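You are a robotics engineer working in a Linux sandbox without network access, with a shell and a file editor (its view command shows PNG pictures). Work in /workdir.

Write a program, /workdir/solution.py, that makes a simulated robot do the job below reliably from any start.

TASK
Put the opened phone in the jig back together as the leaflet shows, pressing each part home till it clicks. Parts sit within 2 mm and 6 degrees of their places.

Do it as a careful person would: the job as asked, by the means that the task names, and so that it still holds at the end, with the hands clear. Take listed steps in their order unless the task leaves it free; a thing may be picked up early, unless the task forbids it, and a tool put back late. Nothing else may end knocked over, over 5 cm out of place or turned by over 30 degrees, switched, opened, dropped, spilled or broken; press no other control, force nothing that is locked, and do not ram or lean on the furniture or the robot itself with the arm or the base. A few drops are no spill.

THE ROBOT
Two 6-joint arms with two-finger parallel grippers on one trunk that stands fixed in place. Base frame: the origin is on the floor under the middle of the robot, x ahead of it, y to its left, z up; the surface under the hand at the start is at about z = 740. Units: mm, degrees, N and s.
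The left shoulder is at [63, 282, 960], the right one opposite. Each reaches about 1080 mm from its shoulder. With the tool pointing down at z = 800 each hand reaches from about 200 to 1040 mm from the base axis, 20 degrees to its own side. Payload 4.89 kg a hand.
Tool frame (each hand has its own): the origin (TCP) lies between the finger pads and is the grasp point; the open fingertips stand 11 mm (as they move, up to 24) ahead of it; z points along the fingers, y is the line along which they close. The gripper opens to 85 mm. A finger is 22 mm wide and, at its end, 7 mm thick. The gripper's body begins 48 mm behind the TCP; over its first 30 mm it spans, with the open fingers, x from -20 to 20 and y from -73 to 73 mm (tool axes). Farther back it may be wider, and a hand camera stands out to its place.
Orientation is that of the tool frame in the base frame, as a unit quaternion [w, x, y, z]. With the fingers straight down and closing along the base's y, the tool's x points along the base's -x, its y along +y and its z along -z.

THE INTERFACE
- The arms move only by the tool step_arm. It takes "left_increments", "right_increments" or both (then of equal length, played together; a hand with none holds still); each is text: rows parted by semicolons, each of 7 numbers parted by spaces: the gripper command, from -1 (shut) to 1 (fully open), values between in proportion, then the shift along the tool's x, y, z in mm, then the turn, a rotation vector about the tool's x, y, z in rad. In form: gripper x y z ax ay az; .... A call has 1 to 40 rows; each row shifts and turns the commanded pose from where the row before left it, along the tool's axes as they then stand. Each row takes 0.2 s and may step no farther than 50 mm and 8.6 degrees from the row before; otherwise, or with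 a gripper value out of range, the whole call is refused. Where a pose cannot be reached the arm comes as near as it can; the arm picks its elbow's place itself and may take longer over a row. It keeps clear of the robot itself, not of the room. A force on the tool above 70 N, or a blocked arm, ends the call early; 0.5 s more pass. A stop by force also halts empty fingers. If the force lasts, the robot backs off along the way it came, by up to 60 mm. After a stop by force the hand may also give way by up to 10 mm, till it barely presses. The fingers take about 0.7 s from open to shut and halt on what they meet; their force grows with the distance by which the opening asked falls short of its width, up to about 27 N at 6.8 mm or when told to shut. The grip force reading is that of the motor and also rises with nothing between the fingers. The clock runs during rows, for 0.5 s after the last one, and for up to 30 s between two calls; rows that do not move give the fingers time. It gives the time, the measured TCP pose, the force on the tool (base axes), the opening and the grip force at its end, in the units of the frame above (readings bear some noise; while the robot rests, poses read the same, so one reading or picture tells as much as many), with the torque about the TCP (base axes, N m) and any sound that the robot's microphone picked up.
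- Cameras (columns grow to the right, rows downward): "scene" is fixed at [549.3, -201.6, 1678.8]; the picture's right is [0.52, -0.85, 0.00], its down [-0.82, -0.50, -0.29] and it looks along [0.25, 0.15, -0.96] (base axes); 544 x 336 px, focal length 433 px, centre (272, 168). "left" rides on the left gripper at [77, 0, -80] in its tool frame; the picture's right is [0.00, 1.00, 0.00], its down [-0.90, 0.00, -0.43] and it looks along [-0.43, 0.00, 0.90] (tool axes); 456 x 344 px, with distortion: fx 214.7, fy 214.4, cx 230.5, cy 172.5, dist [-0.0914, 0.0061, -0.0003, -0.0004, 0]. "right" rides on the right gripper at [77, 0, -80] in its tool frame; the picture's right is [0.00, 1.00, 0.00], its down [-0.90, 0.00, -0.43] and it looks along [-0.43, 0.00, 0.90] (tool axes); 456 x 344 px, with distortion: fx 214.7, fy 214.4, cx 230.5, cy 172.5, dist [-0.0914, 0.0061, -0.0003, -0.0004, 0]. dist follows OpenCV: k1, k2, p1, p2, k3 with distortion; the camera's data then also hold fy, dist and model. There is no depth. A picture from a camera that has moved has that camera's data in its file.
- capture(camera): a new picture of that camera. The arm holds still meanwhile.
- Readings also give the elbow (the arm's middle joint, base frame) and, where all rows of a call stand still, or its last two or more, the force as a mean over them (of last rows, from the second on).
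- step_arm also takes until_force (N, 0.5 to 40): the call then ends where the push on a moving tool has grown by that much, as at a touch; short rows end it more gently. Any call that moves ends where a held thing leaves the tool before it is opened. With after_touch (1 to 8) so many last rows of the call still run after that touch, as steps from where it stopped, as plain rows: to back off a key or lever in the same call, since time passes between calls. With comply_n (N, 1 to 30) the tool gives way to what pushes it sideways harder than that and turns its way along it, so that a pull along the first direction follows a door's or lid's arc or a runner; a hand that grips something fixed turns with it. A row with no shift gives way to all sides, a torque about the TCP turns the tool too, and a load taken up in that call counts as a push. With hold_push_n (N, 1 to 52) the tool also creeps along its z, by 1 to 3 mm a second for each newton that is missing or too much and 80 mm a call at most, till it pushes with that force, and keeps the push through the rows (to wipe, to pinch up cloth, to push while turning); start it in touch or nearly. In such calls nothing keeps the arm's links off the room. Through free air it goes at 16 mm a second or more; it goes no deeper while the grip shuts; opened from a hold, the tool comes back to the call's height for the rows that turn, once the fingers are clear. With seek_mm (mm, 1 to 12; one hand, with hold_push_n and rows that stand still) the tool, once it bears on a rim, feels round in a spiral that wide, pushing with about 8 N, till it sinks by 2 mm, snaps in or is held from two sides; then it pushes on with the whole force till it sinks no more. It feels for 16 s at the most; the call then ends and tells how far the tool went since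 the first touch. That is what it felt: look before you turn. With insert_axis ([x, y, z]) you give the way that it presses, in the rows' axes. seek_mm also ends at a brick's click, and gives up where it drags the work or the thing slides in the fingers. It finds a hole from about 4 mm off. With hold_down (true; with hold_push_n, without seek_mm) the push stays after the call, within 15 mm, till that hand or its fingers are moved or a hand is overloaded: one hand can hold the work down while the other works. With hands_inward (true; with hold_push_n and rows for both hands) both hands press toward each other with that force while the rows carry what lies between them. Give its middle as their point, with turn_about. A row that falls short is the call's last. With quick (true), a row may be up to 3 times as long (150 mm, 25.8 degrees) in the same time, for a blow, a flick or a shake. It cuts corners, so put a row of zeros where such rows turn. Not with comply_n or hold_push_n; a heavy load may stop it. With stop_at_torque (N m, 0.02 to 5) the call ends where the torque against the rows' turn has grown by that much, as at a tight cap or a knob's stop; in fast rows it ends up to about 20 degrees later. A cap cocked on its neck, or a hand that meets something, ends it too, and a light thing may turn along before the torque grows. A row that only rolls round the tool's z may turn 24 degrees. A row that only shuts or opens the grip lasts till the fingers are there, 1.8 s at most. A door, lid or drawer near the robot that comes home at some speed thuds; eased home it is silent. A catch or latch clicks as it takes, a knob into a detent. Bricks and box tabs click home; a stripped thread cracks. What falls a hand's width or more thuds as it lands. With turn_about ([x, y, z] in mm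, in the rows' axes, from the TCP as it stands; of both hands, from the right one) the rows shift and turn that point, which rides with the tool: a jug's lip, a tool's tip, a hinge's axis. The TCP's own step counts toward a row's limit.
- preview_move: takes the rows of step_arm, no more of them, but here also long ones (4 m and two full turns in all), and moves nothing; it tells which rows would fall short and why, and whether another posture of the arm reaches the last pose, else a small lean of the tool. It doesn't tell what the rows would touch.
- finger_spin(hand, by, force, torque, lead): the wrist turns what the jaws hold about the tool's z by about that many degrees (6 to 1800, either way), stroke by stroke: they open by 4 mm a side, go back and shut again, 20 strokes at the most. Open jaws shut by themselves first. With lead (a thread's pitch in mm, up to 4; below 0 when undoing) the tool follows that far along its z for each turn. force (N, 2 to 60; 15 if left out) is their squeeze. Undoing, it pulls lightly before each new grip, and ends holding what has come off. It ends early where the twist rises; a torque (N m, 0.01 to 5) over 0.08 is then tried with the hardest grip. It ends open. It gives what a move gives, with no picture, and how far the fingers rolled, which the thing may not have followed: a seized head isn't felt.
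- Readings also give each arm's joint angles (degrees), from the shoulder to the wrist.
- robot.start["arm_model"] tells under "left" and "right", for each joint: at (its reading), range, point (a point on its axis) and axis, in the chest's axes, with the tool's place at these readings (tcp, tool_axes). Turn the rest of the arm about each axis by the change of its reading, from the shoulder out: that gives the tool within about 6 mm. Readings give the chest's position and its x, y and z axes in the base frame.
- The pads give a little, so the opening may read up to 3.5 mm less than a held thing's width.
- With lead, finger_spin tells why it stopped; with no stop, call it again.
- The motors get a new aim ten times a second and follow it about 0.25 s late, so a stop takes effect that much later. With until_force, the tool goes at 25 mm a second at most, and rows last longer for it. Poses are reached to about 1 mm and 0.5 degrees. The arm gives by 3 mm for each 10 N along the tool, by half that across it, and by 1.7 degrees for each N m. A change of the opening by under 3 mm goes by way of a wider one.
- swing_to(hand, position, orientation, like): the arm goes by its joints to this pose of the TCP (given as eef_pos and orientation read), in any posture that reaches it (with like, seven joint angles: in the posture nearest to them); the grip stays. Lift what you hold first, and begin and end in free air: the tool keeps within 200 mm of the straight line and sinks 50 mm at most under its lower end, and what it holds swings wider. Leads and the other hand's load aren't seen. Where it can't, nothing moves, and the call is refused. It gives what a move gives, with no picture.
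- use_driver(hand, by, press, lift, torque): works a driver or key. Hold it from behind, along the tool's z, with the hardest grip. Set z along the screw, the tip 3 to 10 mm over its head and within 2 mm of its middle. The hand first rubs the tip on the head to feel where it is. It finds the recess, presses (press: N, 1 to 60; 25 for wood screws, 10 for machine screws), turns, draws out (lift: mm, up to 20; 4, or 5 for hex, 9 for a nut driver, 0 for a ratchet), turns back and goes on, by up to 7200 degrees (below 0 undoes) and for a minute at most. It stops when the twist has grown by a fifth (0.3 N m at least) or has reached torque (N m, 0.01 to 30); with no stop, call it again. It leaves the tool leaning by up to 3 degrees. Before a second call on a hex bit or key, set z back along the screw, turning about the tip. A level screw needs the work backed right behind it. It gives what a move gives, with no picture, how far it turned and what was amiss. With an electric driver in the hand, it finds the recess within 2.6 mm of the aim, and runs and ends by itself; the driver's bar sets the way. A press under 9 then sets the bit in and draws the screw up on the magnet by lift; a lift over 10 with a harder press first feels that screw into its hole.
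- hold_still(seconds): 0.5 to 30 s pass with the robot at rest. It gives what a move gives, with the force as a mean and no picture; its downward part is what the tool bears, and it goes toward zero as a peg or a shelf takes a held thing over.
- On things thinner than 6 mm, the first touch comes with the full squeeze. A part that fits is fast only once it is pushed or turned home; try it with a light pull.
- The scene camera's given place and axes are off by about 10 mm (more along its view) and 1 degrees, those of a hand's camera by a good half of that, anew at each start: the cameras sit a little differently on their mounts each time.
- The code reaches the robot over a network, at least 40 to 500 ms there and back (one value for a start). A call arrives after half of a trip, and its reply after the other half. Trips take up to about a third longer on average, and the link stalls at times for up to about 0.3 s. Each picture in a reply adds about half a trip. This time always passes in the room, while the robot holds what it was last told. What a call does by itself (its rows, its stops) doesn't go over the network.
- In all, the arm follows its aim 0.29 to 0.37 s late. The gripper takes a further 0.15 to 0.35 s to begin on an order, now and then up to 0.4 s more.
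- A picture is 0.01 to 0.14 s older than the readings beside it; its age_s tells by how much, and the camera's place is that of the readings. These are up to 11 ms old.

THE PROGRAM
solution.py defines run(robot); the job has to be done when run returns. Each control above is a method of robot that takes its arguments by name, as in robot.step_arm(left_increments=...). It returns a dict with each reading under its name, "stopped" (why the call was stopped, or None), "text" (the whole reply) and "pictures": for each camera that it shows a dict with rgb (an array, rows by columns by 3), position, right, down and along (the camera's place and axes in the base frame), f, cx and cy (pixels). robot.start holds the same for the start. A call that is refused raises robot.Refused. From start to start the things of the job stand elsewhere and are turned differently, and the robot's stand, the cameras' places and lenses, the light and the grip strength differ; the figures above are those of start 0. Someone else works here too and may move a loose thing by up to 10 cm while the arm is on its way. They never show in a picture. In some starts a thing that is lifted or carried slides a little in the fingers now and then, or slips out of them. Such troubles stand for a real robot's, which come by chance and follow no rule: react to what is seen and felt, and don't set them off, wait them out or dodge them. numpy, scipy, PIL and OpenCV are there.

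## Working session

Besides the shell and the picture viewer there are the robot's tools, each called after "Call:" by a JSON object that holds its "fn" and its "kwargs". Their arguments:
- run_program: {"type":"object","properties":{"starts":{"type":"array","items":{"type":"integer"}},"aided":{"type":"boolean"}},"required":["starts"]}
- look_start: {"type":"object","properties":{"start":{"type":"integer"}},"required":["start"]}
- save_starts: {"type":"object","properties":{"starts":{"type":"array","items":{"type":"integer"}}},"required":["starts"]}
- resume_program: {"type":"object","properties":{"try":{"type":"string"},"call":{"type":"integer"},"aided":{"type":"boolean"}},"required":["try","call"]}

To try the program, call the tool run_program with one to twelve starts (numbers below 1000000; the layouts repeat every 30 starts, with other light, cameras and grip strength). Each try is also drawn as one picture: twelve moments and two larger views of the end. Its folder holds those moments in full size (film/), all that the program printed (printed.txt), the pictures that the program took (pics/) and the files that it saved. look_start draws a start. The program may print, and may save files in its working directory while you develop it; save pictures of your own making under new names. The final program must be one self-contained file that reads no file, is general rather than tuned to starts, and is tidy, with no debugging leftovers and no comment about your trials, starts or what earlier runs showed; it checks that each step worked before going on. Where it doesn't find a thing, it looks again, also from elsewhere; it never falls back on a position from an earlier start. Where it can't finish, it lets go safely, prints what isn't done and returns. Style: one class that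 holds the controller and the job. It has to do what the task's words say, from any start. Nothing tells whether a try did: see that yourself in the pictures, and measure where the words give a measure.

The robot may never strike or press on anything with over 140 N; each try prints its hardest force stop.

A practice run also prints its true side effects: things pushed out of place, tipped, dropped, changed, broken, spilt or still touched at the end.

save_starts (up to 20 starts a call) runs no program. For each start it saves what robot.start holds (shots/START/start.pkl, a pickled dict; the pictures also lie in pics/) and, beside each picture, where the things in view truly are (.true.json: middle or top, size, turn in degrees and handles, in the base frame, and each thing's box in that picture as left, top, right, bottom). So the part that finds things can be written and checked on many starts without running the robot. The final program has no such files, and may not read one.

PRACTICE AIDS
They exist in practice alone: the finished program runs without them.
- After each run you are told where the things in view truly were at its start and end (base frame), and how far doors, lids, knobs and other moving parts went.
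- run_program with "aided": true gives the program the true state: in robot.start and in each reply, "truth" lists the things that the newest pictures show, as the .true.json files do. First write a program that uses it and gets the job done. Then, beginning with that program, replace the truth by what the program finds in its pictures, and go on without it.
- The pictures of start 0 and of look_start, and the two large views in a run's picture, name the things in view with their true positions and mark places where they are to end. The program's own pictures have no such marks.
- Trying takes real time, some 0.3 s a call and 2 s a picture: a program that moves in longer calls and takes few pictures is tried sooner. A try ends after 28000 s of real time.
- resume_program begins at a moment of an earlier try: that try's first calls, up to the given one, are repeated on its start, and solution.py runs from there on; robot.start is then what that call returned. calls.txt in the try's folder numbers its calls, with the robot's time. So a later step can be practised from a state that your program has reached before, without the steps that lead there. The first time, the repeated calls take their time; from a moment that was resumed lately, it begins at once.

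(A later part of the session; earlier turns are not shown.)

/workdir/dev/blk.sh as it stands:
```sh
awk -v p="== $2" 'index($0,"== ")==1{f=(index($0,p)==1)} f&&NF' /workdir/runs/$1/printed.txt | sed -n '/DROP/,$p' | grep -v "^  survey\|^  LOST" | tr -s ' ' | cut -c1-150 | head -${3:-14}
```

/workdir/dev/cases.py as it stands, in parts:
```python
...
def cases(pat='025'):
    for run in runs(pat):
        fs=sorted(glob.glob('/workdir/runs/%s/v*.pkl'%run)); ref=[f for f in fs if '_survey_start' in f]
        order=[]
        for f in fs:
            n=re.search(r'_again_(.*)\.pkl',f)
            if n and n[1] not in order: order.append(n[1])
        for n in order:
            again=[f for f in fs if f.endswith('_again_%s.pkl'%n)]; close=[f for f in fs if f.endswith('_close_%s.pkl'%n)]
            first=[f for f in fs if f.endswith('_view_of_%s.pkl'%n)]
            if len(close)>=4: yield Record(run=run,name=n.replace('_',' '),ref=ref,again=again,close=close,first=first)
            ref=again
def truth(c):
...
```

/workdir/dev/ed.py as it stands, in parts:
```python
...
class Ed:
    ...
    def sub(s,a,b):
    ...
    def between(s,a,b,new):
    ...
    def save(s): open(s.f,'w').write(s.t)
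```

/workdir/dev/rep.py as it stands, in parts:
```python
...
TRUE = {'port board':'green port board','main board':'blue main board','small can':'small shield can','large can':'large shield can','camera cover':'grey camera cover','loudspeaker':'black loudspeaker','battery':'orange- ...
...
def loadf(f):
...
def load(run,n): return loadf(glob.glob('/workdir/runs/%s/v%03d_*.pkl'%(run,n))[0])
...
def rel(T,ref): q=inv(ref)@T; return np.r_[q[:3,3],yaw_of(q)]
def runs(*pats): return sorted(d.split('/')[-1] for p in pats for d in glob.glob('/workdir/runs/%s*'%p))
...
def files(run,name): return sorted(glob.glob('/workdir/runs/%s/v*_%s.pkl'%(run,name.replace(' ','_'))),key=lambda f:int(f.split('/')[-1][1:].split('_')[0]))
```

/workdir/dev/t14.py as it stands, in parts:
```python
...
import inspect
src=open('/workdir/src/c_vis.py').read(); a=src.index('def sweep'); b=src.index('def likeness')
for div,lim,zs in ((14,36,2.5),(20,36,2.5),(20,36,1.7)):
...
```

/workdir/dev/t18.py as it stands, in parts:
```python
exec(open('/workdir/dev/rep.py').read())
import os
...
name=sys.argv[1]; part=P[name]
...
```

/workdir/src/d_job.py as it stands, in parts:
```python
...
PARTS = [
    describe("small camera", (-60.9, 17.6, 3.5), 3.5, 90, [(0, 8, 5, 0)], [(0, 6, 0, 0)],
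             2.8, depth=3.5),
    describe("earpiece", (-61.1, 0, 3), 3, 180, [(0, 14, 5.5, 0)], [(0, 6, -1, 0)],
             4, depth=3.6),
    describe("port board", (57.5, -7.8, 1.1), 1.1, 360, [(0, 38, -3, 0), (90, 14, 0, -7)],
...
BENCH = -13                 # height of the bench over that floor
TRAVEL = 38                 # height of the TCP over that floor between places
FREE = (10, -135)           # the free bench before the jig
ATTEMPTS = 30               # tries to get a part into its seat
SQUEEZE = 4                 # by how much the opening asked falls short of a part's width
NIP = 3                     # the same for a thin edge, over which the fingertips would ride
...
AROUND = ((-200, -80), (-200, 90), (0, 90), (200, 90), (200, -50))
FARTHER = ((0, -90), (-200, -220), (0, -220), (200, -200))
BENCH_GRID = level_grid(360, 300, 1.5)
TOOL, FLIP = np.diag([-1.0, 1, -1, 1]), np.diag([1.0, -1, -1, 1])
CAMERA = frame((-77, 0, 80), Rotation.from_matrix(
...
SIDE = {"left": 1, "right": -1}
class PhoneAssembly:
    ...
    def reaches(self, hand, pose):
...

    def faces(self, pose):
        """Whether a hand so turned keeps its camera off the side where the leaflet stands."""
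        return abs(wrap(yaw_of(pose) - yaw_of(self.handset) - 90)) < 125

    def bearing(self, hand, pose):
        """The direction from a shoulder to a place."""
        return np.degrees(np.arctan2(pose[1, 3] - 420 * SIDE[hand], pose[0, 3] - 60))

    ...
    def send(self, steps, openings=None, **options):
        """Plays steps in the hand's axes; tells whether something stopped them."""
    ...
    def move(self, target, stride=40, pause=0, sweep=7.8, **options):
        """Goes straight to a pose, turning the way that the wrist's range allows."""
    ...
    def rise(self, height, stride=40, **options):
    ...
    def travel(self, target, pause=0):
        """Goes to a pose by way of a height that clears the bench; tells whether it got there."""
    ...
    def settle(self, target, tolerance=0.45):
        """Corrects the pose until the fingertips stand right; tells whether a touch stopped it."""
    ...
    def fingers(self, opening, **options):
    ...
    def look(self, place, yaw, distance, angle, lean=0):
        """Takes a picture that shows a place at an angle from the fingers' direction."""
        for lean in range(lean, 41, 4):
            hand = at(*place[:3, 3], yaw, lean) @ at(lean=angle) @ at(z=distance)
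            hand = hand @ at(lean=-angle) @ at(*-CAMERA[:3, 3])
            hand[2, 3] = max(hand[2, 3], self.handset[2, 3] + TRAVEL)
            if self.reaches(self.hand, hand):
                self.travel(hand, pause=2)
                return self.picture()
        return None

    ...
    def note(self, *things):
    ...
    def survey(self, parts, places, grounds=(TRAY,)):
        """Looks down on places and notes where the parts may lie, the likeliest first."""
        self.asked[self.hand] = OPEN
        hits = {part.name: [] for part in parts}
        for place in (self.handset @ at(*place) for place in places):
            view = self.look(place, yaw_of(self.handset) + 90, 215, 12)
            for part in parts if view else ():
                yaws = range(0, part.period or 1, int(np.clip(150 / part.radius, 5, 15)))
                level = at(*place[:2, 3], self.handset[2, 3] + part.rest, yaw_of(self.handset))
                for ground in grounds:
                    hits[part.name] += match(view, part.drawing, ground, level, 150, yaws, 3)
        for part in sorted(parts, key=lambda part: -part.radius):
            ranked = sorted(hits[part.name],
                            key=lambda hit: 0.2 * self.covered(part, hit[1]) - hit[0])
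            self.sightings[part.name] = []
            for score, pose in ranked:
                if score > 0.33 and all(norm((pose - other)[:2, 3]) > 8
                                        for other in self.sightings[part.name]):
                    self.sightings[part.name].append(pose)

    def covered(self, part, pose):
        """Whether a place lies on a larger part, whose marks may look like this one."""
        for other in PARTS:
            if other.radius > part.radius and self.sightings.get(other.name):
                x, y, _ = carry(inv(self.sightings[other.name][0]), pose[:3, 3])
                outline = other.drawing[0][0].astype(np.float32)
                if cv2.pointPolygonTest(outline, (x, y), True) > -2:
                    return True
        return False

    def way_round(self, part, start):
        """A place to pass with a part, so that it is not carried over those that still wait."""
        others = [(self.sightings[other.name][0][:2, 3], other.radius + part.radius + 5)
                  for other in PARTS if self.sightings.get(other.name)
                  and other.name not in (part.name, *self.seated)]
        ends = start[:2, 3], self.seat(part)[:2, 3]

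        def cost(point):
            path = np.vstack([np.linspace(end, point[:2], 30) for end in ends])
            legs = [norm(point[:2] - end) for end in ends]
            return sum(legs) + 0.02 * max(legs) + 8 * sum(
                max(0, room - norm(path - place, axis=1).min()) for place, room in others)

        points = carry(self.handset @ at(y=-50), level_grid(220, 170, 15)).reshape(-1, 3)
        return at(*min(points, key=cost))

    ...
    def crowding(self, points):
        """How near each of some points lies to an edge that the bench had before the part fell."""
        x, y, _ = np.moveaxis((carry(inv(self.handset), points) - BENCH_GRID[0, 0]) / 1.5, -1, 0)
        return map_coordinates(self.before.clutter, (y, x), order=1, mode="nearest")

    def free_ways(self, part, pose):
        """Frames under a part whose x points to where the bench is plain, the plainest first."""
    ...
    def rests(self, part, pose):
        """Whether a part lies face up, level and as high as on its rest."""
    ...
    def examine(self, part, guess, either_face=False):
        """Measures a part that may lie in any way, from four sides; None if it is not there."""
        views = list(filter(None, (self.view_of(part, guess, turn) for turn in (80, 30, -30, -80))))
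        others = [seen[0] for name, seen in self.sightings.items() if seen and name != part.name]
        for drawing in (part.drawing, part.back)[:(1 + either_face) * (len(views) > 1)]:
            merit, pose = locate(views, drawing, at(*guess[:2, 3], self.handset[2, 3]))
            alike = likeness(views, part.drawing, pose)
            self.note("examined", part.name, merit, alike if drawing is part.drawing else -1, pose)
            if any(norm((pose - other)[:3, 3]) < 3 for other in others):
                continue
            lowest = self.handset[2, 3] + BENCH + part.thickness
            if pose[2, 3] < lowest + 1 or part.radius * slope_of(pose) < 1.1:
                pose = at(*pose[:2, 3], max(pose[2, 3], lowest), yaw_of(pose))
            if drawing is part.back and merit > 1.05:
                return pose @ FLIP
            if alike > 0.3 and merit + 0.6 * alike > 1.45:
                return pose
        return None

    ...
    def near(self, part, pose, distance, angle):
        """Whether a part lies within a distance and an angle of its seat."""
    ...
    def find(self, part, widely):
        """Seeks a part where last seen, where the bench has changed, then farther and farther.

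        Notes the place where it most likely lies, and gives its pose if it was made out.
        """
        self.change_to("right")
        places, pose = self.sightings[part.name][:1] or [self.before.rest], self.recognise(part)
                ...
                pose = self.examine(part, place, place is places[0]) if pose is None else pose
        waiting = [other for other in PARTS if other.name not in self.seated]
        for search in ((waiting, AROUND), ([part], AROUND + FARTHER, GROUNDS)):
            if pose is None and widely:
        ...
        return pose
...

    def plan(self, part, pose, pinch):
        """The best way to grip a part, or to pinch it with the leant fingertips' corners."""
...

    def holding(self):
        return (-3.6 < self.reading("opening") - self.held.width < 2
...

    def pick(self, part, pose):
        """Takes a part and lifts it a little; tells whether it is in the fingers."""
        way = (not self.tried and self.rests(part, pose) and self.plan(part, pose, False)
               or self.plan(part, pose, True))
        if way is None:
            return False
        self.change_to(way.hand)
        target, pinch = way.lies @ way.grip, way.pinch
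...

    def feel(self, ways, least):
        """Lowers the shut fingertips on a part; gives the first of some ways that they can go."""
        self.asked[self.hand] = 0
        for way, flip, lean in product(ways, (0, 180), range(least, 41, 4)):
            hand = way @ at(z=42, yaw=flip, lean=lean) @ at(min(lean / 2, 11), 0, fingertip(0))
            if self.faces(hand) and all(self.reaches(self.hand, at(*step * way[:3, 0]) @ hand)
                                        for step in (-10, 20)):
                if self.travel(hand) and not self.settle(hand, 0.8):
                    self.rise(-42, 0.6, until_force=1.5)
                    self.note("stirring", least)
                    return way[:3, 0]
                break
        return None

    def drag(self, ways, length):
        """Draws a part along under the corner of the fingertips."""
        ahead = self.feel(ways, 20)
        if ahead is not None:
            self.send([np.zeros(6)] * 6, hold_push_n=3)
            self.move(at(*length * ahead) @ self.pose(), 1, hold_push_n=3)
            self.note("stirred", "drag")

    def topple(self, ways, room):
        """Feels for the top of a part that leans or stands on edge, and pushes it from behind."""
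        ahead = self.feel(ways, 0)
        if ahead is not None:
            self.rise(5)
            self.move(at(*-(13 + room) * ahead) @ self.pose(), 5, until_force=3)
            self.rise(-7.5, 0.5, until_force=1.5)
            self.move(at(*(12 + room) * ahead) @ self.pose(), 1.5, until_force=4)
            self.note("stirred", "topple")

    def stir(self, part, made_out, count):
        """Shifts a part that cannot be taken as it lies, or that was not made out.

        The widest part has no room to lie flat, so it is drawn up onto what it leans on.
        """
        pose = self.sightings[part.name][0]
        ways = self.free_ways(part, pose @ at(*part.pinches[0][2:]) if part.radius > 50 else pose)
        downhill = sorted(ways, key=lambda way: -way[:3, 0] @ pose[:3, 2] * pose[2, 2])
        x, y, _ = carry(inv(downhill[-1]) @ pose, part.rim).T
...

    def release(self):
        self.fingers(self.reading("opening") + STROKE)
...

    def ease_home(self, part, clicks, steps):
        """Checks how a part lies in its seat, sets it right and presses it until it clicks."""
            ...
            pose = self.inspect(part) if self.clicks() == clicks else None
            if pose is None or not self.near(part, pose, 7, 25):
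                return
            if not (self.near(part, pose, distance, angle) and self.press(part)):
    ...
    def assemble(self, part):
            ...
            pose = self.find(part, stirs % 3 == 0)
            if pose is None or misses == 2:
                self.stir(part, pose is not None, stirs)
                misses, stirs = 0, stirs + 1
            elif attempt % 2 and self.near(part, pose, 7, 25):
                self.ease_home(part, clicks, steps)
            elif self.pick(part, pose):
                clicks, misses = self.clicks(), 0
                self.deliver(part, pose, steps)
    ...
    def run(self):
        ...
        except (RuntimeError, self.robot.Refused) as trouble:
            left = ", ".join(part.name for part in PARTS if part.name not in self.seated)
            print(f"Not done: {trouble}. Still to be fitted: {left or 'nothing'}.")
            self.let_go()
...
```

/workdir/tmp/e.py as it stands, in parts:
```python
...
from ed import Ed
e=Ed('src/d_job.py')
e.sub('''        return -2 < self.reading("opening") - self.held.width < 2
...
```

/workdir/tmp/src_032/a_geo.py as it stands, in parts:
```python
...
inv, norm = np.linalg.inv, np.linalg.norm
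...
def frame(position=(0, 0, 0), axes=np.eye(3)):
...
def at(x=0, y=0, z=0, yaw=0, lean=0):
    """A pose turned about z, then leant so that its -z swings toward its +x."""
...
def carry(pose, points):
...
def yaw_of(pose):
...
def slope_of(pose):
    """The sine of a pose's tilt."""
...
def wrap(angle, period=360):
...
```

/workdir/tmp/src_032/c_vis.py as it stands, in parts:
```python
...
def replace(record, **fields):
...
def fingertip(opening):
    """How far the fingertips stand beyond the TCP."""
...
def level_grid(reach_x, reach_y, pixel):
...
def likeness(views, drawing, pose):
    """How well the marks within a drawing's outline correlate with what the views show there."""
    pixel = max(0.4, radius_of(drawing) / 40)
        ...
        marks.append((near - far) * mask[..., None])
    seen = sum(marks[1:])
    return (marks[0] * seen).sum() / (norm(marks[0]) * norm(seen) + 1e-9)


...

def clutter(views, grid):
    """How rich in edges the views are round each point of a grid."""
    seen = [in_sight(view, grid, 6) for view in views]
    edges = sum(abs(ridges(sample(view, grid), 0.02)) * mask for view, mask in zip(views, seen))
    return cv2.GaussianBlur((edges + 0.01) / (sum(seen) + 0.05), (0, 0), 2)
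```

```bash
cd /workdir; cat > dev/t19.py <<'E'
exec(open('/workdir/dev/rep.py').read())
import itertools
for run in runs('033','030','029','028','027','025','024','023'):
    fs=sorted(glob.glob('/workdir/runs/%s/v*.pkl'%run),key=lambda f:int(f.split('/')[-1][1:].split('_')[0]))
    last={}
    for f in fs[::3]:
        d=pickle.load(open(f,'rb'))
        for n,t in d['truth'].items():
            if n in ('blue parts rest','black parts rest'): continue
            part=[p for p in PARTS if TRUE.get(p.name,p.name)==n]
            c=np.r_[t['centre'][:2],t['yaw']]
            if n in last and norm(c[:2]-last[n][:2])>12 and not (part and (part[0].name in d['seated'] or part[0].name.replace(' ','_') in f)):
                print(run,f.split('/')[-1][:30],n,rel(at(*last[n][:2],753,last[n][2]),d['handset'])[[0,1,3]].round(),'->',rel(at(*c[:2],753,c[2]),d['handset'])[[0,1,3]].round(),'t',d['time'],flush=True)
            last[n]=c
E
timeout 570 python3 dev/t19.py | head -70
```

```text
024_start0 v031_view_of_small_camera.pkl phone leaflet [  3. 303.   5.] -> [ -1. 354.  -3.] t 176.2
024_start27 v124_view_of_main_board.pkl small shield can [-188.  -74.  -20.] -> [-166.  -59.  -57.] t 720.9
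024_start27 v136_inspect_main_board.pkl small shield can [-166.  -59.  -57.] -> [-36.   3. -96.] t 809.1
024_start28 v310_view_of_loudspeaker.pkl phone leaflet [ 90. 303.   1.] -> [ 95. 355.  -2.] t 1662.0
025_start17 v076_again_loudspeaker.pkl green port board [151. -18.   4.] -> [98.  7. 11.] t 367.1
025_start17 v139_again_main_board.pkl grey camera cover [-126.   54.   -8.] -> [-127.   71.    5.] t 635.1
025_start6 v154_again_loudspeaker.pkl green port board [148. -19.  -1.] -> [108.  -7.   0.] t 720.4
027_start1 v076_put_coin_motor.pkl large camera [-279.   68.   17.] -> [ 53.  23. -91.] t 435.7
027_start2 v112_view_of_coin_motor.pkl large camera [-222.   87.  -22.] -> [-207.   77.  124.] t 691.1
027_start3 v469_view_of_loudspeaker.pkl phone leaflet [ 43. 294.   0.] -> [ 48. 328.  -2.] t 3303.2
028_start13 v073_changed_places_main_board small shield can [-164.  -18.   -6.] -> [-150.  -16.  134.] t 407.1
028_start13 v364_view_of_small_can.pkl teal back cover [ -8. 109.   3.] -> [  3.  94. -15.] t 1763.6
028_start6 v082_changed_places_main_board small shield can [-176.  -12.    2.] -> [ -78. -104.  111.] t 447.3
028_start6 v1366_view_of_large_can.pkl teal back cover [-10. 107.   3.] -> [  9. 101. -23.] t 6217.9
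028_start7 v088_changed_places_main_board large shield can [-180. -108.    2.] -> [-178.  -87.   -9.] t 564.3
028_start7 v307_view_of_large_can.pkl phone leaflet [ 83. 300.   4.] -> [ 90. 318.   1.] t 1699.4
028_start7 v355_view_of_large_can.pkl phone leaflet [ 90. 318.   1.] -> [ 96. 338.  -3.] t 1962.0
030_start17 v214_view_of_earpiece.pkl small shield can [-187.   35.    2.] -> [-169.  125.   27.] t 1227.3
030_start2 v121_pick_coin_motor.pkl teal back cover [ 36. 109.   2.] -> [29. 93. 12.] t 935.8
033_start18 v214_view_of_small_can.pkl phone leaflet [-38. 291.   0.] -> [-55. 324.  -6.] t 1273.8
033_start18 v289_view_of_small_can.pkl phone leaflet [-53. 325.  -6.] -> [-50. 340.  -6.] t 1801.5
033_start21 v190_deliver_coin_motor.pkl sim card [243.  91.  -2.] -> [257.  88.   0.] t 1201.7
033_start21 v247_inspect_coin_motor.pkl large camera [-226.   72.   14.] -> [  54.   22. -107.] t 1482.3
033_start21 v286_view_of_coin_motor.pkl large camera [ 39.  24. -73.] -> [ 27.  24. -73.] t 1717.2
033_start23 v142_view_of_coin_motor.pkl phone leaflet [-74. 294.  -1.] -> [-64. 316.   4.] t 849.3
033_start23 v145_survey_coin_motor.pkl phone leaflet [-64. 316.   4.] -> [-62. 337.   7.] t 860.6
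```

```bash
cd /workdir; cat > dev/t20.py <<'E'
exec(open('/workdir/dev/rep.py').read())
for run,n0 in (('033_start23',142),('033_start18',214),('028_start7',307),('024_start0',31),('024_start28',310)):
    print(run)
    for n in range(n0-6,n0+4):
        v=load(run,n); t=v.truth.get('phone leaflet')
        print('  ',v.file.split('/')[-1][:22],'hand',rel(v.hand,v.handset).round(),'lean %.0f'%np.degrees(np.arcsin(v.hand[2,0])),'leaflet',t and rel(at(*t['centre'],t['yaw']),v.handset).round())
print(t)
E
python3 dev/t20.py
```

```text
033_start23
   v136_view_of_coin_moto hand [120.  48.  46.  38.] lean -0 leaflet None
   v137_view_of_coin_moto hand [123.  30.  47. -12.] lean -0 leaflet None
   v138_view_of_coin_moto hand [-259.   89.   45.  171.] lean -0 leaflet [-74. 294. 120.  -1.]
   v139_view_of_coin_moto hand [-249.  101.   46.  121.] lean -0 leaflet [-74. 294. 120.  -1.]
   v140_view_of_coin_moto hand [-227.  103.   47.   61.] lean 0 leaflet [-74. 294. 120.  -1.]
   v141_view_of_coin_moto hand [-216.   88.   46.   12.] lean 0 leaflet [-74. 294. 120.  -1.]
   v142_view_of_coin_moto hand [  9. 232.  52. 107.] lean 32 leaflet [-64. 316. 120.   4.]
   v143_view_of_coin_moto hand [  3. 233.  50.  47.] lean 32 leaflet [-62. 337. 120.   7.]
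   v144_survey_coin_motor hand [-197.  -48.  131.   90.] lean 0 leaflet [-62. 337. 120.   7.]
   v145_survey_coin_motor hand [-201.  124.  129.   90.] lean -0 leaflet [-62. 337. 120.   7.]
033_start18
   v208_changed_places_sm hand [-121.   -1.  123.   90.] lean 0 leaflet None
   v209_changed_places_sm hand [-195.    5.  124.   90.] lean -0 leaflet None
   v210_view_of_small_can hand [ -34. -108.   38.  152.] lean 0 leaflet None
   v211_view_of_small_can hand [-18. -98.  36. 102.] lean 0 leaflet None
   v212_view_of_small_can hand [   2. -105.   38.   42.] lean 0 leaflet None
   v213_view_of_small_can hand [   8. -123.   38.   -8.] lean -0 leaflet None
   v214_view_of_small_can hand [-102.  220.   38.  113.] lean 20 leaflet [-55. 324. 120.  -6.]
   v215_view_of_small_can hand [-96. 220.  38.  53.] lean 20 leaflet [-53. 325. 120.  -6.]
   v216_view_of_small_can hand [-105.  206.   51.  112.] lean 16 leaflet [-53. 325. 120.  -6.]
   v217_view_of_small_can hand [-95. 206.  52.  53.] lean 16 leaflet [-53. 325. 120.  -6.]
028_start7
   v301_changed_places_la hand [-77.  35. 124.  90.] lean 0 leaflet None
   v302_view_of_large_can hand [-16.  35.  47. 154.] lean -0 leaflet None
   v303_view_of_large_can hand [ -3.  47.  47. 104.] lean 0 leaflet None
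   v304_view_of_large_can hand [20. 40. 48. 44.] lean 0 leaflet None
   v305_view_of_large_can hand [25. 20. 48. -6.] lean 0 leaflet None
   v306_view_of_large_can hand [  1. 200.  39. 106.] lean 20 leaflet [ 83. 302. 120.   4.]
   v307_view_of_large_can hand [  7. 199.  37.  47.] lean 20 leaflet [ 90. 318. 120.   1.]
   v308_view_of_large_can hand [-68. -26.  40. 156.] lean -0 leaflet None
   v309_view_of_large_can hand [-51. -14.  42. 106.] lean 0 leaflet None
   v310_view_of_large_can hand [-30. -17.  39.  46.] lean -0 leaflet None
024_start0
   v025_calibrate_small_c hand [ 6.  0. 91. -0.] lean 24 leaflet None
   v026_calibrate_small_c hand [-0.  6. 91. 90.] lean 24 leaflet None
   v027_calibrate_small_c hand [-1. 72. 58. 90.] lean -24 leaflet None
   v028_calibrate_small_c hand [49. 71. 77. -0.] lean -4 leaflet None
   v029_calibrate_small_c hand [ 52. -72.  73.  -0.] lean -8 leaflet None
   v030_view_of_small_cam hand [-100.  242.   46.   58.] lean 0 leaflet [-10. 341. 120.  -4.]
   v031_view_of_small_cam hand [-91. 235.  49.  -1.] lean -0 leaflet [ -1. 354. 120.  -3.]
   v032_view_of_small_cam hand [-117.  236.   47.   58.] lean -0 leaflet [ -1. 354. 120.  -3.]
   v033_view_of_small_cam hand [-103.  224.   47.   -1.] lean 0 leaflet [ -1. 354. 120.  -3.]
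   v034_survey_small_came hand [-200.  -47.  130.   90.] lean 0 leaflet None
024_start28
   v304_calibrate_loudspe hand [ 6.  1. 90.  0.] lean 24 leaflet None
   v305_calibrate_loudspe hand [ 0.  6. 91. 90.] lean 24 leaflet None
   v306_calibrate_loudspe hand [-1. 72. 57. 90.] lean -24 leaflet [ 89. 303. 120.   1.]
   v307_calibrate_loudspe hand [50. 69. 77.  0.] lean -4 leaflet [ 89. 303. 120.   1.]
   v308_calibrate_loudspe hand [ 54. -69.  73.   0.] lean -8 leaflet None
   v309_view_of_loudspeak hand [ 31. 245.  46.  55.] lean 8 leaflet [ 89. 345. 120.  -5.]
   v310_view_of_loudspeak hand [ 47. 233.  50.  -6.] lean 12 leaflet [ 95. 355. 120.  -2.]
   v311_survey_loudspeake hand [-200.  -47.  131.   90.] lean -0 leaflet None
   v312_survey_loudspeake hand [-199.  122.  128.   90.] lean 0 leaflet [ 95. 355. 120.  -2.]
   v313_survey_loudspeake hand [  1. 120. 133.  90.] lean 0 leaflet [ 95. 355. 120.  -2.]
{'name': 'phone leaflet', 'centre': [1061.0, 134.0, 873.0], 'size': [420.0, 193.0, 265.0], 'yaw': -47.0, 'tilt': 0, 'foot_top_z': [740.0, 1005.0]}
```

View /workdir/start0/pics/000_scene.png

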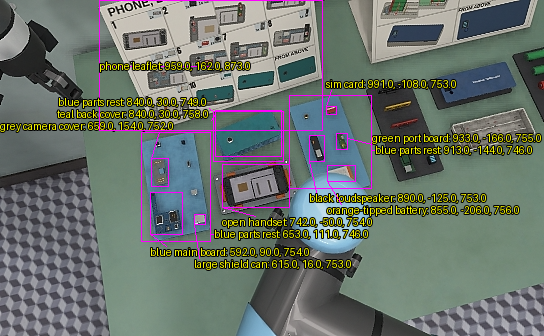

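```bash
cd /workdir; sh dev/blk.sh 033_start25 "sim card" 400 | grep "stirr\|block\|examined" | head -24 | cut -c1-140; sh dev/blk.sh 033_start25 "large can" 30;  sh dev/blk.sh 033_start22 "small camera" 400 | tail -12;  cat > dev/t19.py <<'E'
exec(open('/workdir/dev/rep.py').read())
fs=files('033_start25','sim card'); f2=files('033_start22','small camera')
ims=[loadf(f).image for f in [fs[-3],fs[-2],fs[-1],f2[-4],f2[-3],f2[-1]]]
cv2.imwrite('/workdir/tmp/a.png',np.vstack([np.hstack(ims[:3]),np.hstack(ims[3:])])[...,::-1].astype(np.uint8))
E
python3 dev/t19.py
```

```text
 examined m0.47 L0.05 tilt 2 [151.34 88.55 -8.54 -94.07] true [-50.37 90.05 91.25] tilt 32 z [-8. 5.]
 examined m1.46 L0.96 tilt 33 [243.78 131.96 -1.36 -4.2 ] true [0.6 0.58 0.48] tilt 32 z [-8. 5.]
 blocked sim card [ 2.23 -0.55 7.44]
 examined m1.32 L0.92 tilt 35 [244.37 132.67 -1.83 -8.11] true [ 0.39 -0.11 1.46] tilt 32 z [-8. 5.]
 blocked sim card [3.2 0.16 8.48]
 examined m1.44 L0.94 tilt 34 [244.29 132.52 -1.6 -6.15] true [-0.22 -0.75 0.94] tilt 32 z [-8. 5.]
 stirring 0 [241.19 131.63 26.09 15.18] f [-0.6, 1.0, 1.0] 
 stirred topple [260.34 136.43 22.59 15.14] f [-0.3, 0.2, 0.1] 
 examined m1.47 L0.96 tilt 32 [241.21 131.34 -1.53 -3.13] true [-0.08 0.39 -0.09] tilt 32 z [-8. 4.]
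 blocked sim card [ 2.48 -0.39 6.71]
 examined m1.39 L0.92 tilt 34 [241.4 132.05 -1.67 -7.83] true [-0.15 -0.27 1.15] tilt 32 z [-8. 4.]
 blocked sim card [ 3.45 -0.12 7.22]
 examined m1.43 L0.94 tilt 33 [241.57 131.74 -1.84 -5.8 ] true [-0.22 -0.01 0.57] tilt 32 z [-8. 4.]
 stirring 0 [237.94 131.48 25.49 15.2 ] f [-0.7, 0.2, 0.8] 
 stirred topple [257.08 136.84 22.79 15.16] f [-0.2, 0.4, 0.0] 
 examined m1.41 L0.94 tilt 33 [238.34 131.28 -2. -5.34] true [-0.38 -0.31 0.32] tilt 32 z [-8. 4.]
 blocked sim card [ 2.6 -0.62 7.56]
 examined m1.42 L0.94 tilt 33 [238.21 131.08 -1.52 -5.33] true [-0.53 -0.06 0.02] tilt 31 z [-8. 4.]
 blocked sim card [ 2.82 -0.03 7.53]
 examined m1.45 L0.93 tilt 34 [238.01 130.84 -1.46 -5.96] true [-0.41 0.21 0.02] tilt 31 z [-8. 4.]
 stirring 20 [237.94 131.76 26.49 74.76] f [-0.6, 0.3, 1.5] 
 stirred drag [233.82 113.15 18.99 74.76] f [-0.7, 0.6, 1.9] 
 examined m1.43 L0.96 tilt 30 [237.45 128.74 -2.03 -2.81] true [-0.21 0.11 -0. ] tilt 29 z [-8. 4.]
 blocked sim card [2.81 0.15 6.87]
 DROP 1
 true [-53.65 9.17 17.18] tilt 5 z [2. 7.]
 examined m1.06 L-0.18 tilt 8 [-20.42 18.89 1.41 2.41] true [-33.68 -8.69 15.22] tilt 5 z [2. 7.]
 changed 4.91 [-49.5 13.5 -3. ]
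 examined m1.49 L0.95 tilt 7 [ -53.74 9.61 5.82 -163.61] true [ -0.02 0.57 -179.6 ] tilt 5 z [2. 7.]
 gripped right 22.0 yaw 62 lean 20 [0.79 1.76 0.18] op 22.0 6.8 true [-0.4 -0.76 1.26] tilt 5 z [3. 8.]
 over [ 0.1 -0.44 7.55 0.03] low 7.5 op 22.0/6.9 true [ 0.07 -1.19 1.16] tilt 3 z [ 9. 12.]
 releasing [ 0.22 -0.47 3.85 0.12] low 3.8 op 22.0/7.3 f [0.4, 0.6, 0.9]
 inspected m0.67 q1.00 [ 0.81 0.07 -7.17] true [ 1.58 -0.21 -6.81] tilt 0 z [2. 5.]
 HEARD ['snap'] t 1973.3
 sliding [ 0.95 -0.14] low 3.7 op 0.1/20.4 f [-0.4, -0.1, 0.0]
 slid [0.31 0.49] low 3.1 op 0.1/15.0 f [-0.9, -0.9, 2.8]
 inspected m0.67 q1.00 [ 0.48 0.03 -6.84] true [ 0.87 0.49 -6.81] tilt 0 z [1. 4.]
The large can has clicked, but looks off its place.
 done large can False
 stirring 0 [-154.23 -151.2 18.11 135.16] f [-1.1, 0.0, 0.0] 
 stirred topple [-155.36 -151.06 23.01 135.16] f [0.4, -0.4, 0.4] 
 examined m1.23 L0.88 tilt 44 [-154.82 -151.28 -8.12 -32.75] true [ -0.17 0.36 -177.14] tilt 41 z [-13. -5.]
 MISSED at [-132.59 -149.16 37.91 3.58] 85.2 0.1
 true [-155.86 -150.29 147.16] tilt 41 z [-13. -5.]
 examined m1.26 L0.90 tilt 42 [-155.02 -151.19 -7.85 52.34] true [ 0.5 -0.1 93.64] tilt 41 z [-13. -5.]
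 MISSED at [-132.02 -151.28 37.91 3.84] 85.2 0.1
 true [-155.86 -150.29 147.16] tilt 41 z [-13. -5.]
 examined m1.27 L0.93 tilt 45 [-154.86 -151.4 -7.93 53.7 ] true [ 0.44 -0.01 92.44] tilt 41 z [-13. -5.]
 stirring 0 [-153.66 -150.92 18.01 -15.25] f [-0.5, -0.2, 1.3] 
 stirred topple [-154.94 -150.64 16.91 -15.25] f [-0.3, -0.1, -0.1] 
 GAVE UP the small camera did not click home
```

View /workdir/tmp/a.png

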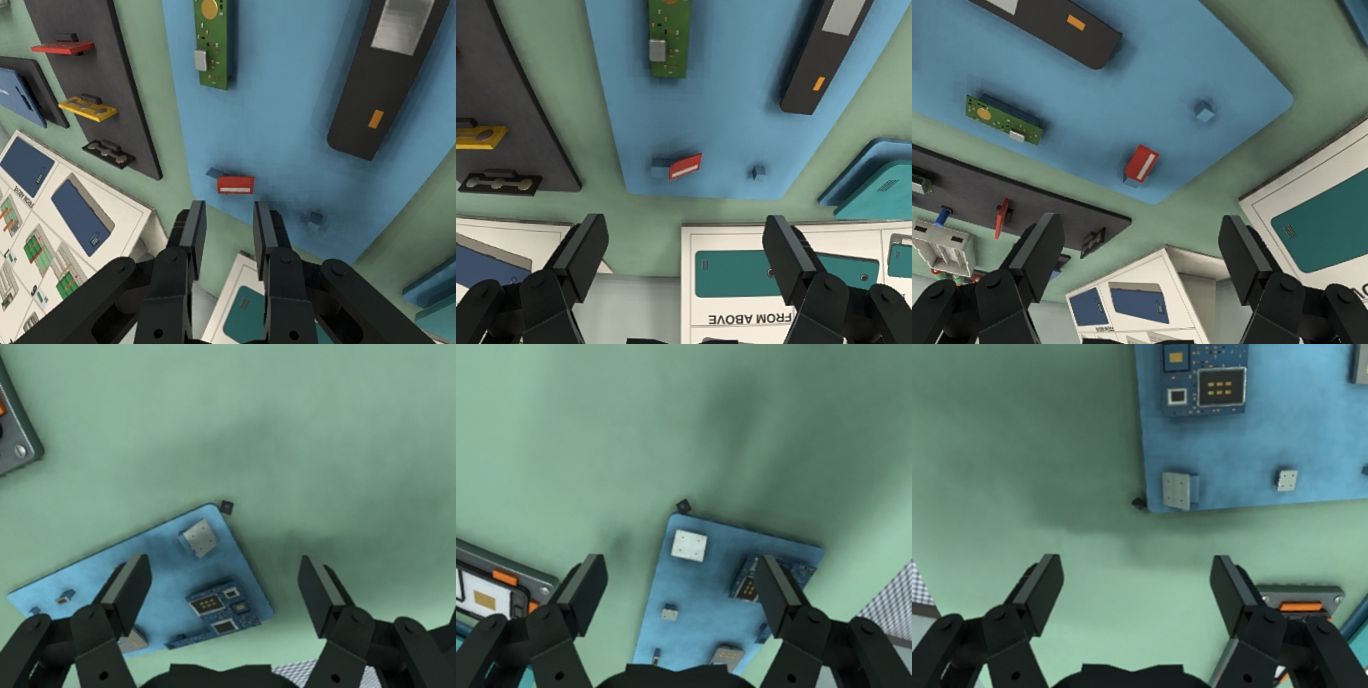

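```bash
cd /workdir; cat > dev/sum6.py <<'E'
import glob,re,collections,numpy as np,sys
per={'small camera':90,'large camera':90,'earpiece':180,'small can':180,'large can':180,'coin motor':1e-6}
R=collections.defaultdict(list); F=collections.defaultdict(list)
for f in sum((glob.glob('runs/%s_start*/printed.txt'%r) for r in sys.argv[1].split(',')),[]):
    name=None; ls=[l.strip() for l in open(f)]; last=None; ev=''
    for l in ls:
        if l.startswith('=='): name=l[3:].split(' t ')[0]; last=None; ev=''
        if l.startswith('inspected'):
            N=[[float(x) for x in g.split()] for g in re.findall(r'\[([-\d\. e+]*)\]',l)]
            e=N[0]; p=per.get(name,360); cur=(np.hypot(*e[:2]),abs((e[2]+p/2)%p-p/2))
            if last and 'S' in ev: R[name].append('%.1f/%.0f>%.1f/%.0f%s'%(*last,*cur,'*' if '*' in ev else ''))
            last=cur; ev=''
        if l.startswith('HEARD') and 'snap' in l: ev+='*'
        if l.startswith('slid '): ev+='S'
        if l.startswith('gripped'): last=None
        if l.startswith('done') and last: F[name].append(last)
for k in R: print(k,len(R[k]),' '.join(R[k][:40]))
for k in F: a=np.array(F[k]); print('%-13s'%k,len(a),np.percentile(a[:,0],[50,90,100]).round(1),np.percentile(a[:,1],[50,90,100]).round(1))
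E
python3 dev/sum6.py 022,023,024,025,027,028,029,030,033
```

```text
earpiece 8 0.9/5>1.0/3* 0.1/6>0.1/5* 1.2/4>0.2/2* 2.7/0>0.3/0* 1.0/4>0.6/3* 2.4/2>0.6/2* 0.1/5>0.3/3* 0.9/21>0.4/4*
port board 16 0.2/6>0.5/2 2.5/0>0.6/0* 2.5/2>1.0/1* 1.0/5>0.4/2 1.8/3>0.6/5 0.6/5>0.4/2* 0.5/6>0.6/1 0.4/8>0.9/5 0.9/5>0.5/0* 0.3/5>0.2/1* 4.2/0>0.5/0 0.8/5>0.5/0* 1.0/6>0.5/1* 2.3/4>0.3/0 0.3/0>0.5/0 0.5/0>0.3/0
coin motor 20 2.9/0>0.5/0* 1.9/0>0.4/0* 2.4/0>0.3/0* 4.0/0>4.5/0 4.5/0>3.1/0 3.1/0>2.2/0 5.2/0>4.1/0 4.1/0>3.0/0 3.0/0>4.0/0 3.6/0>4.0/0 4.0/0>0.8/0 0.8/0>0.7/0 0.2/0>0.3/0* 1.0/0>0.6/0 0.6/0>0.6/0 0.6/0>0.1/0 0.1/0>0.4/0 0.4/0>0.1/0 4.8/0>2.8/0 2.8/0>3.5/0
main board 21 1.7/1>1.1/1 2.9/0>0.9/1* 2.5/0>0.6/1 3.1/1>0.1/0 1.8/2>1.1/1 1.2/1>0.5/0 0.5/0>0.7/1 0.7/1>0.3/1 1.3/1>0.4/0 0.4/0>0.4/1 0.4/1>0.6/1 1.3/1>1.4/1 1.4/1>0.4/0 0.4/0>1.2/1 0.8/1>0.4/1 0.4/1>0.8/1 0.8/1>0.2/0 1.3/0>0.8/1 0.8/1>0.4/0 0.4/0>0.3/1 2.2/0>0.7/0
small can 7 1.1/11>0.6/10* 2.7/0>0.3/0* 2.8/0>0.3/1* 4.1/0>0.3/4* 3.3/1>0.4/0* 3.5/0>0.5/1* 0.3/4>0.3/4*
large can 13 2.5/0>0.7/3* 0.9/9>0.4/6* 0.3/9>0.5/3* 2.2/0>0.4/0* 0.2/9>0.4/4* 0.5/9>0.5/5* 0.6/7>0.1/3* 0.1/1>0.2/4 3.0/0>0.4/3* 3.8/1>0.3/0* 5.3/5>0.3/5* 3.4/4>0.5/1* 0.8/7>0.5/7*
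large camera 7 2.0/0>0.8/0* 2.4/0>0.5/0* 0.6/8>0.5/8* 2.1/1>0.4/0* 2.2/0>0.5/1* 0.2/9>0.5/2* 0.3/6>0.2/4*
sim card 11 0.7/9>0.4/1* 3.0/0>0.8/0* 2.9/0>0.7/0* 0.5/9>0.4/10* 0.4/6>0.8/4* 0.3/5>0.9/4* 0.6/1>1.1/1 1.1/1>1.0/0 2.1/1>0.5/0* 0.7/5>0.4/4* 0.6/5>0.7/2*
camera cover 19 0.7/5>0.4/2 0.6/6>0.4/3 0.4/5>0.2/2 3.9/1>3.6/1 3.6/1>3.2/1 3.2/1>3.2/1 3.2/1>3.2/1 3.2/1>3.6/0 3.6/0>3.1/1 3.1/1>3.2/1 2.8/2>0.8/0 3.4/4>0.2/3 0.2/3>2.6/5 2.6/5>3.4/3 5.8/0>0.1/1 5.3/3>3.3/2 3.3/2>2.9/0 2.9/0>2.3/1 2.3/1>2.3/1*
loudspeaker 23 3.0/0>0.9/3* 0.5/5>0.5/1* 0.5/1>0.5/1 0.5/1>0.6/0 0.2/4>0.1/1 0.4/5>0.5/2* 2.3/1>2.9/2 2.9/2>3.0/2 3.0/2>3.1/1 0.5/0>0.7/1 0.7/1>0.8/0 0.8/0>0.6/0 0.6/1>0.7/2 0.7/2>0.4/1 0.4/1>0.9/0 0.9/0>0.2/1 0.2/1>0.3/1 0.3/1>0.8/2 0.8/2>0.7/0 5.6/9>3.8/7 3.8/7>2.9/6 2.9/6>2.3/5 2.3/5>0.5/3*
back cover 5 3.8/0>2.3/0 2.3/0>0.4/0 3.4/0>0.4/0 3.2/0>0.4/0 0.4/1>0.1/0
small camera 3 0.9/8>0.0/4* 0.8/4>0.5/0* 0.3/5>0.1/2*
battery 12 1.7/0>0.4/0* 1.5/4>0.2/1 2.6/1>0.3/0* 2.0/0>2.1/0 2.1/0>1.9/0 1.9/0>2.5/3 2.6/0>0.3/0 0.3/0>2.0/0 2.0/0>0.3/0 1.5/1>0.9/2 0.9/2>0.8/1 0.8/1>0.7/1
small camera  58 [0.4 0.8 1.1] [0.5 1.9 3.7]
earpiece      50 [0.5 0.7 0.8] [0.5 2.7 4.2]
port board    41 [0.5 0.8 1.1] [0.6 1.2 1.5]
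coin motor    51 [0.4 0.7 0.9] [0. 0. 0.]
main board    70 [0.5 0.9 1.2] [0.4 0.7 0.9]
small can     45 [0.4 0.8 2.1] [0.4 2.1 9. ]
large can     52 [0.4 0.7 1. ] [0.5 3.3 6.8]
large camera  51 [0.4 0.6 1. ] [0.3 1.5 8. ]
sim card      47 [0.6 0.9 1.3] [0.7 2.9 9.3]
camera cover  45 [0.4 0.7 2.3] [0.2 0.5 2.2]
loudspeaker   43 [0.3 0.6 0.9] [0.4 1.7 3. ]
battery       55 [0.4 0.7 1.1] [0.1 0.4 0.8]
back cover    51 [0.3 0.6 1. ] [0.2 0.6 3.7]
```

```bash
cd /workdir; python3 - <<'E'
import sys; sys.path.insert(0,'dev')
from ed import Ed
e=Ed('src/c_vis.py')
e.sub('''    seen = sum(marks[1:])
    return (marks[0] * seen).sum() / (norm(marks[0]) * norm(seen) + 1e-9)
''','''    wanted, seen = marks[0], np.mean(marks[1:], 0)
    return (wanted * seen).sum() / (norm(wanted) * max(norm(seen), 0.27 * norm(wanted)))
''')
e.sub('''    """How well the marks within a drawing's outline correlate with what the views show there."""''',
'''    """How well the views show the marks within a drawing's outline; faint ones count less."""''')
e.sub('''* valid



def clutter''','''* valid


def clutter''')
e.t=e.t.rstrip('\n')+'\n\n\n'
e.save()
e=Ed('src/d_job.py')
e.sub('''FREE = (10, -135)           # the free bench before the jig
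''','''FREE = (10, -135)           # the free bench before the jig
LEAFLET = 188               # from this far behind the handset on, the leaflet may stand
''')
e.sub('''BENCH_GRID = level_grid(360, 300, 1.5)
''','''BENCH_GRID = level_grid(360, 240, 1.5) + (0, LEAFLET - 240, 0)
HAND = [(x, side * y, z) for side in (-1, 1) for x, y, z in (
    (-11, 50, -13), (11, 50, -13), (-20, 73, 48), (20, 73, 48), (-95, 25, 65), (-60, 60, 200))]
''')
e.between('''    def faces(self''','''    def bearing''','''    def spares(self, pose):
        """Whether a hand keeps off the leaflet, which leans back from its foot."""
        _, y, z = carry(inv(self.handset) @ pose, HAND).T
        return (y - 0.45 * (z - BENCH)).max() < LEAFLET

''')
e.sub('''            if self.reaches(self.hand, hand):
                self.travel(hand, pause=2)
''','''            if self.reaches(self.hand, hand) and (not self.mounts or self.spares(hand)):
                self.travel(hand, pause=2)
''')
e.sub('''                if score > 0.33 and all(norm((pose - other)[:2, 3]) > 8
                                        for other in self.sightings[part.name]):
''','''                if (score > 0.33 and (inv(self.handset) @ pose)[1, 3] < LEAFLET and all(
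                        norm((pose - other)[:2, 3]) > 8 for other in self.sightings[part.name])):
''')
e.between('''    def covered(self''','''    def way_round''','''    def covered(self, part, pose, depth=np.inf):
        """Whether a place lies on a larger waiting part, whose marks may look like this one."""
        for other in self.waiting():
            if other.radius > part.radius and self.sightings.get(other.name):
                x, y, z = carry(inv(self.sightings[other.name][0]), pose[:3, 3])
                outline = other.drawing[0][0].astype(np.float32)
                if abs(z) < depth and cv2.pointPolygonTest(outline, (x, y), True) > -2:
                    return True
        return False

    def waiting(self):
        return [part for part in PARTS if part.name not in self.seated]

''')
e.sub('''                  for other in PARTS if self.sightings.get(other.name)
                  and other.name not in (part.name, *self.seated)]''','''                  for other in self.waiting()
                  if self.sightings.get(other.name) and other is not part]''')
e.sub('''order=1, mode="nearest")''','''order=1, cval=1)''')
e.sub('''            if any(norm((pose - other)[:3, 3]) < 3 for other in others):
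''','''            if (any(norm((pose - other)[:3, 3]) < 3 for other in others)
                    or self.covered(part, pose, 0.6 * part.thickness)):
''')
e.sub('''        waiting = [other for other in PARTS if other.name not in self.seated]
        for search in ((waiting, AROUND),''','''        for search in ((self.waiting(), AROUND),''')
e.sub('''part.name for part in PARTS if part.name not in self.seated)
''','''part.name for part in self.waiting())
''')
e.between('''    def plan(self''','''    def holding''','''    def grip_of(self, part, turn, width, x, y, lean, pinch):
        """The hand in a part's frame. A pinch takes it with the leant fingertips' low corners."""
        if pinch:
            corner = max(1, part.thickness / 3.5 / np.tan(np.radians(max(lean, 20))))
            return (at(x, y, -part.depth, turn) @ at(-corner, lean=lean)
                    @ at(11, 0, fingertip(width)))
        return at(x, y, 0, turn, lean) @ at(min(lean / 4, 5), 0, fingertip(width) - part.depth)

    def awkwardness(self, target, width, pinch):
        """The cost of a grip for being askew, like one tried before, or among other things."""
        away = abs(wrap(yaw_of(target) - yaw_of(self.handset) - 90))
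        repeats = sum((abs(target[:3, 1] @ old[:3, 1]) > 0.9)
                      + 0.5 * (target[:3, 0] @ old[:3, 0] > 0.9) for old in self.tried[1:])
        tips = carry(target, [[(x, side * (width / 2 + gap), -fingertip(width))
                               for side in (-1, 1) for gap in (2, 6, 10)]
                              for x in (10, 3, -4, -11)])
        return (away / 40 + 40 * (away > 125) + 80 * abs(target[2, 1]) + 15 * repeats
                + 40 * pinch * self.crowding(tips).max(1).mean())

    def plan(self, part, pose, pinch):
        """The best way to grip or to pinch a part; None if there is none."""
        hands, usual, seat, ways = SIDE, 20 * pinch, self.seat(part), []
        if pose[2, 2] < 0:
            hands, usual, pose = ["right"], 32, pose @ FLIP
        grips, spins = part.pinches if pinch else part.grips, range(0, 360, part.period or 30)
        for hand, rank, spin, flip in product(hands, range(len(grips)), spins, (0, 180)):
            turn, width, x, y = grips[rank]
            lies = pose @ at(yaw=spin)
            for lean in (*range(usual, 41, 2), *range(usual - 2, 3, -2)):
                grip = self.grip_of(part, turn + flip, width, x, y, lean, pinch)
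                target = lies @ grip
                if (target[2, 0] > 0.26 * pinch - 0.01 and target[2, 2] > 0.72
                        and self.spares(target) and self.reaches(hand, target)
                        and self.reaches(hand, seat @ grip)):
                    cost = (abs(lean - usual) + 3 * rank + 4 * (hand != self.hand)
                            + abs(wrap(yaw_of(lies) - yaw_of(seat))) / 60
                            + self.awkwardness(target, width, pinch))
                    ways.append(Record(cost=cost, hand=hand, width=width, grip=grip, lies=lies,
                                       pinch=pinch))
                    break
        return min(ways, key=lambda way: way.cost, default=None)

    def way_to_take(self, part, pose):
        """A part on its rest is gripped squarely; one that lies anywhere else is pinched."""
        return (not self.tried and self.rests(part, pose) and self.plan(part, pose, False)
                or self.plan(part, pose, True))

''')
e.sub('''    def pick(self, part, pose):
        """Takes a part and lifts it a little; tells whether it is in the fingers."""
        way = (not self.tried and self.rests(part, pose) and self.plan(part, pose, False)
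               or self.plan(part, pose, True))
        if way is None:
            return False
''','''    def pick(self, part, way):
        """Takes a part and lifts it a little; tells whether it is in the fingers."""
''')
e.between('''    def feel(self''','''    def release''','''    def feel(self, ways, least):
        """Lowers the shut fingertips on a part; gives the first of some ways that they can go."""
        self.asked[self.hand] = 0
        for way, flip, lean in product(ways, (0, 180), range(least, 41, 4)):
            hand = way @ at(z=42, yaw=flip, lean=lean) @ at(min(lean / 2, 11), 0, fingertip(0))
            stroke = [at(*step * way[:3, 0] - (0, 0, 30)) @ hand for step in (-15, 20)]
            if abs(wrap(yaw_of(hand) - yaw_of(self.handset) - 90)) < 125 and all(
                    self.spares(pose) and self.reaches(self.hand, pose) for pose in stroke):
                if self.travel(hand) and not self.settle(hand, 0.8):
                    self.rise(-42, 0.6, until_force=1.5)
                    self.note("stirring", least)
                    return way[:3, :3]
                break
        return None

    def drag(self, ways, lean, *legs):
        """Draws a part along under the fingertips."""
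        axes = self.feel(ways, lean)
        if axes is not None:
            self.send([np.zeros(6)] * 6, hold_push_n=3)
            for leg in legs:
                self.move(at(*axes[:, :2] @ leg) @ self.pose(), 1, hold_push_n=3)
            self.note("stirred", "drag")

    def topple(self, ways, room, depth):
        """Feels for the top of a part that leans or stands on edge, and pushes it from behind."""
        axes = self.feel(ways, 0)
        if axes is not None:
            self.rise(5)
            self.move(at(*-(13 + room) * axes[:, 0]) @ self.pose(), 5, until_force=3)
            self.rise(-5 - depth, 0.5, until_force=1.5)
            self.move(at(*(16 + room) * axes[:, 0]) @ self.pose(), 1.5, until_force=4)
            self.note("stirred", "topple")

    def stir(self, part, made_out, count):
        """Shifts a part that cannot be taken as it lies, or that was not made out.

        The widest part has no room to lie flat, so it is drawn up onto what it leans on.
        """
        pose = self.sightings[part.name][0]
        ways = self.free_ways(part, pose @ at(*part.pinches[0][2:]) if part.radius > 50 else pose)
        downhill = sorted(ways, key=lambda way: -way[:3, 0] @ pose[:3, 2] * pose[2, 2])
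        x, y, _ = carry(inv(downhill[-1]) @ pose, part.rim).T
        high_edge, phase = x[abs(y) < 6].max(), count % 3
        if part.radius > 60 and slope_of(pose) > 0.15:
            self.drag([downhill[-1] @ at(high_edge - 6)], 20, (30, 0))
        elif slope_of(pose) > 0.35 and phase < 2:
            self.topple(downhill[phase:], high_edge, 2.5 - phase)
        elif made_out or phase == 1:
            self.drag(ways[phase:], 20, (22, 0))
        elif phase == 0:
            self.drag(ways, 0, (9, 9), (9, -9))
        else:
            self.topple(ways[phase:], 8, 2.5)
        self.rise(8, 4)

''')
e.sub('''    def ease_home(self, part, clicks, steps):''','''    def slidable(self, part, pose):
        """Whether a part can be slid into its seat. Those on the main board would click askew."""
        return pose is not None and self.near(part, pose, 7, 5.6 if part.base else 25)

    def ease_home(self, part, clicks, steps):''')
e.sub('''            if pose is None or not self.near(part, pose, 7, 25):
''','''            if not self.slidable(part, pose):
''')
e.sub('''            if pose is None or misses == 2:
                self.stir(part, pose is not None, stirs)
                misses, stirs = 0, stirs + 1
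            elif attempt % 2 and self.near(part, pose, 7, 25):
                self.ease_home(part, clicks, steps)
            elif self.pick(part, pose):
''','''            way = None if pose is None else self.way_to_take(part, pose)
            if attempt % 2 and misses < 2 and self.slidable(part, pose):
                self.ease_home(part, clicks, steps)
            elif way is None or misses == 2:
                self.stir(part, pose is not None, stirs)
                misses, stirs = 0, stirs + 1
            elif self.pick(part, way):
''')
e.save()
E
cat > dev/t21.py <<'E'
exec(open('/workdir/dev/rep.py').read())
# margins of the leaflet keep-out over natural views and grips
import collections
M=collections.defaultdict(list)
for run in runs('023','024','029'):
    for f in glob.glob('/workdir/runs/%s/v*.pkl'%run):
        n=f.split('/')[-1].split('_',1)[1][:-4]
        if 'find_h' in n or 'changed' in n: continue
        d=pickle.load(open(f,'rb')); _,y,z=carry(inv(d['handset'])@d['hand'],HAND).T
        M[n].append((y-0.45*(z-BENCH)).max())
for k in sorted(M,key=lambda k:-max(M[k]))[:14]: print(k,len(M[k]),np.sort(M[k])[-8:].round())
E
timeout 500 python3 dev/t21.py
```

```text
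view_of_small_camera 158 [177. 179. 180. 182. 251. 253. 258. 264.]
view_of_loudspeaker 150 [ 87.  92.  92.  94. 114. 119. 262. 263.]
pick_back_cover 40 [179. 180. 185. 185. 186. 186. 202. 202.]
view_of_coin_motor 152 [169. 173. 173. 174. 179. 179. 180. 186.]
view_of_sim_card 116 [125. 126. 133. 148. 157. 159. 161. 185.]
view_of_large_camera 96 [175. 175. 177. 177. 178. 179. 181. 183.]
assemble_back_cover 12 [ 34.  34.  35.  36.  70. 101. 115. 182.]
view_of_small_can 164 [ 77.  78.  78.  82. 147. 158. 174. 180.]
pick_coin_motor 24 [113. 114. 115. 122. 145. 158. 161. 180.]
pick_large_camera 23 [124. 128. 142. 149. 153. 154. 155. 175.]
assemble_small_camera 16 [ 61.  63.  65.  66. 105. 124. 126. 170.]
view_of_back_cover 116 [146. 147. 152. 154. 155. 155. 162. 168.]
pick_sim_card 28 [114. 120. 129. 132. 134. 135. 137. 165.]
assemble_coin_motor 14 [ 64.  66.  68.  71.  78.  81. 103. 155.]
```

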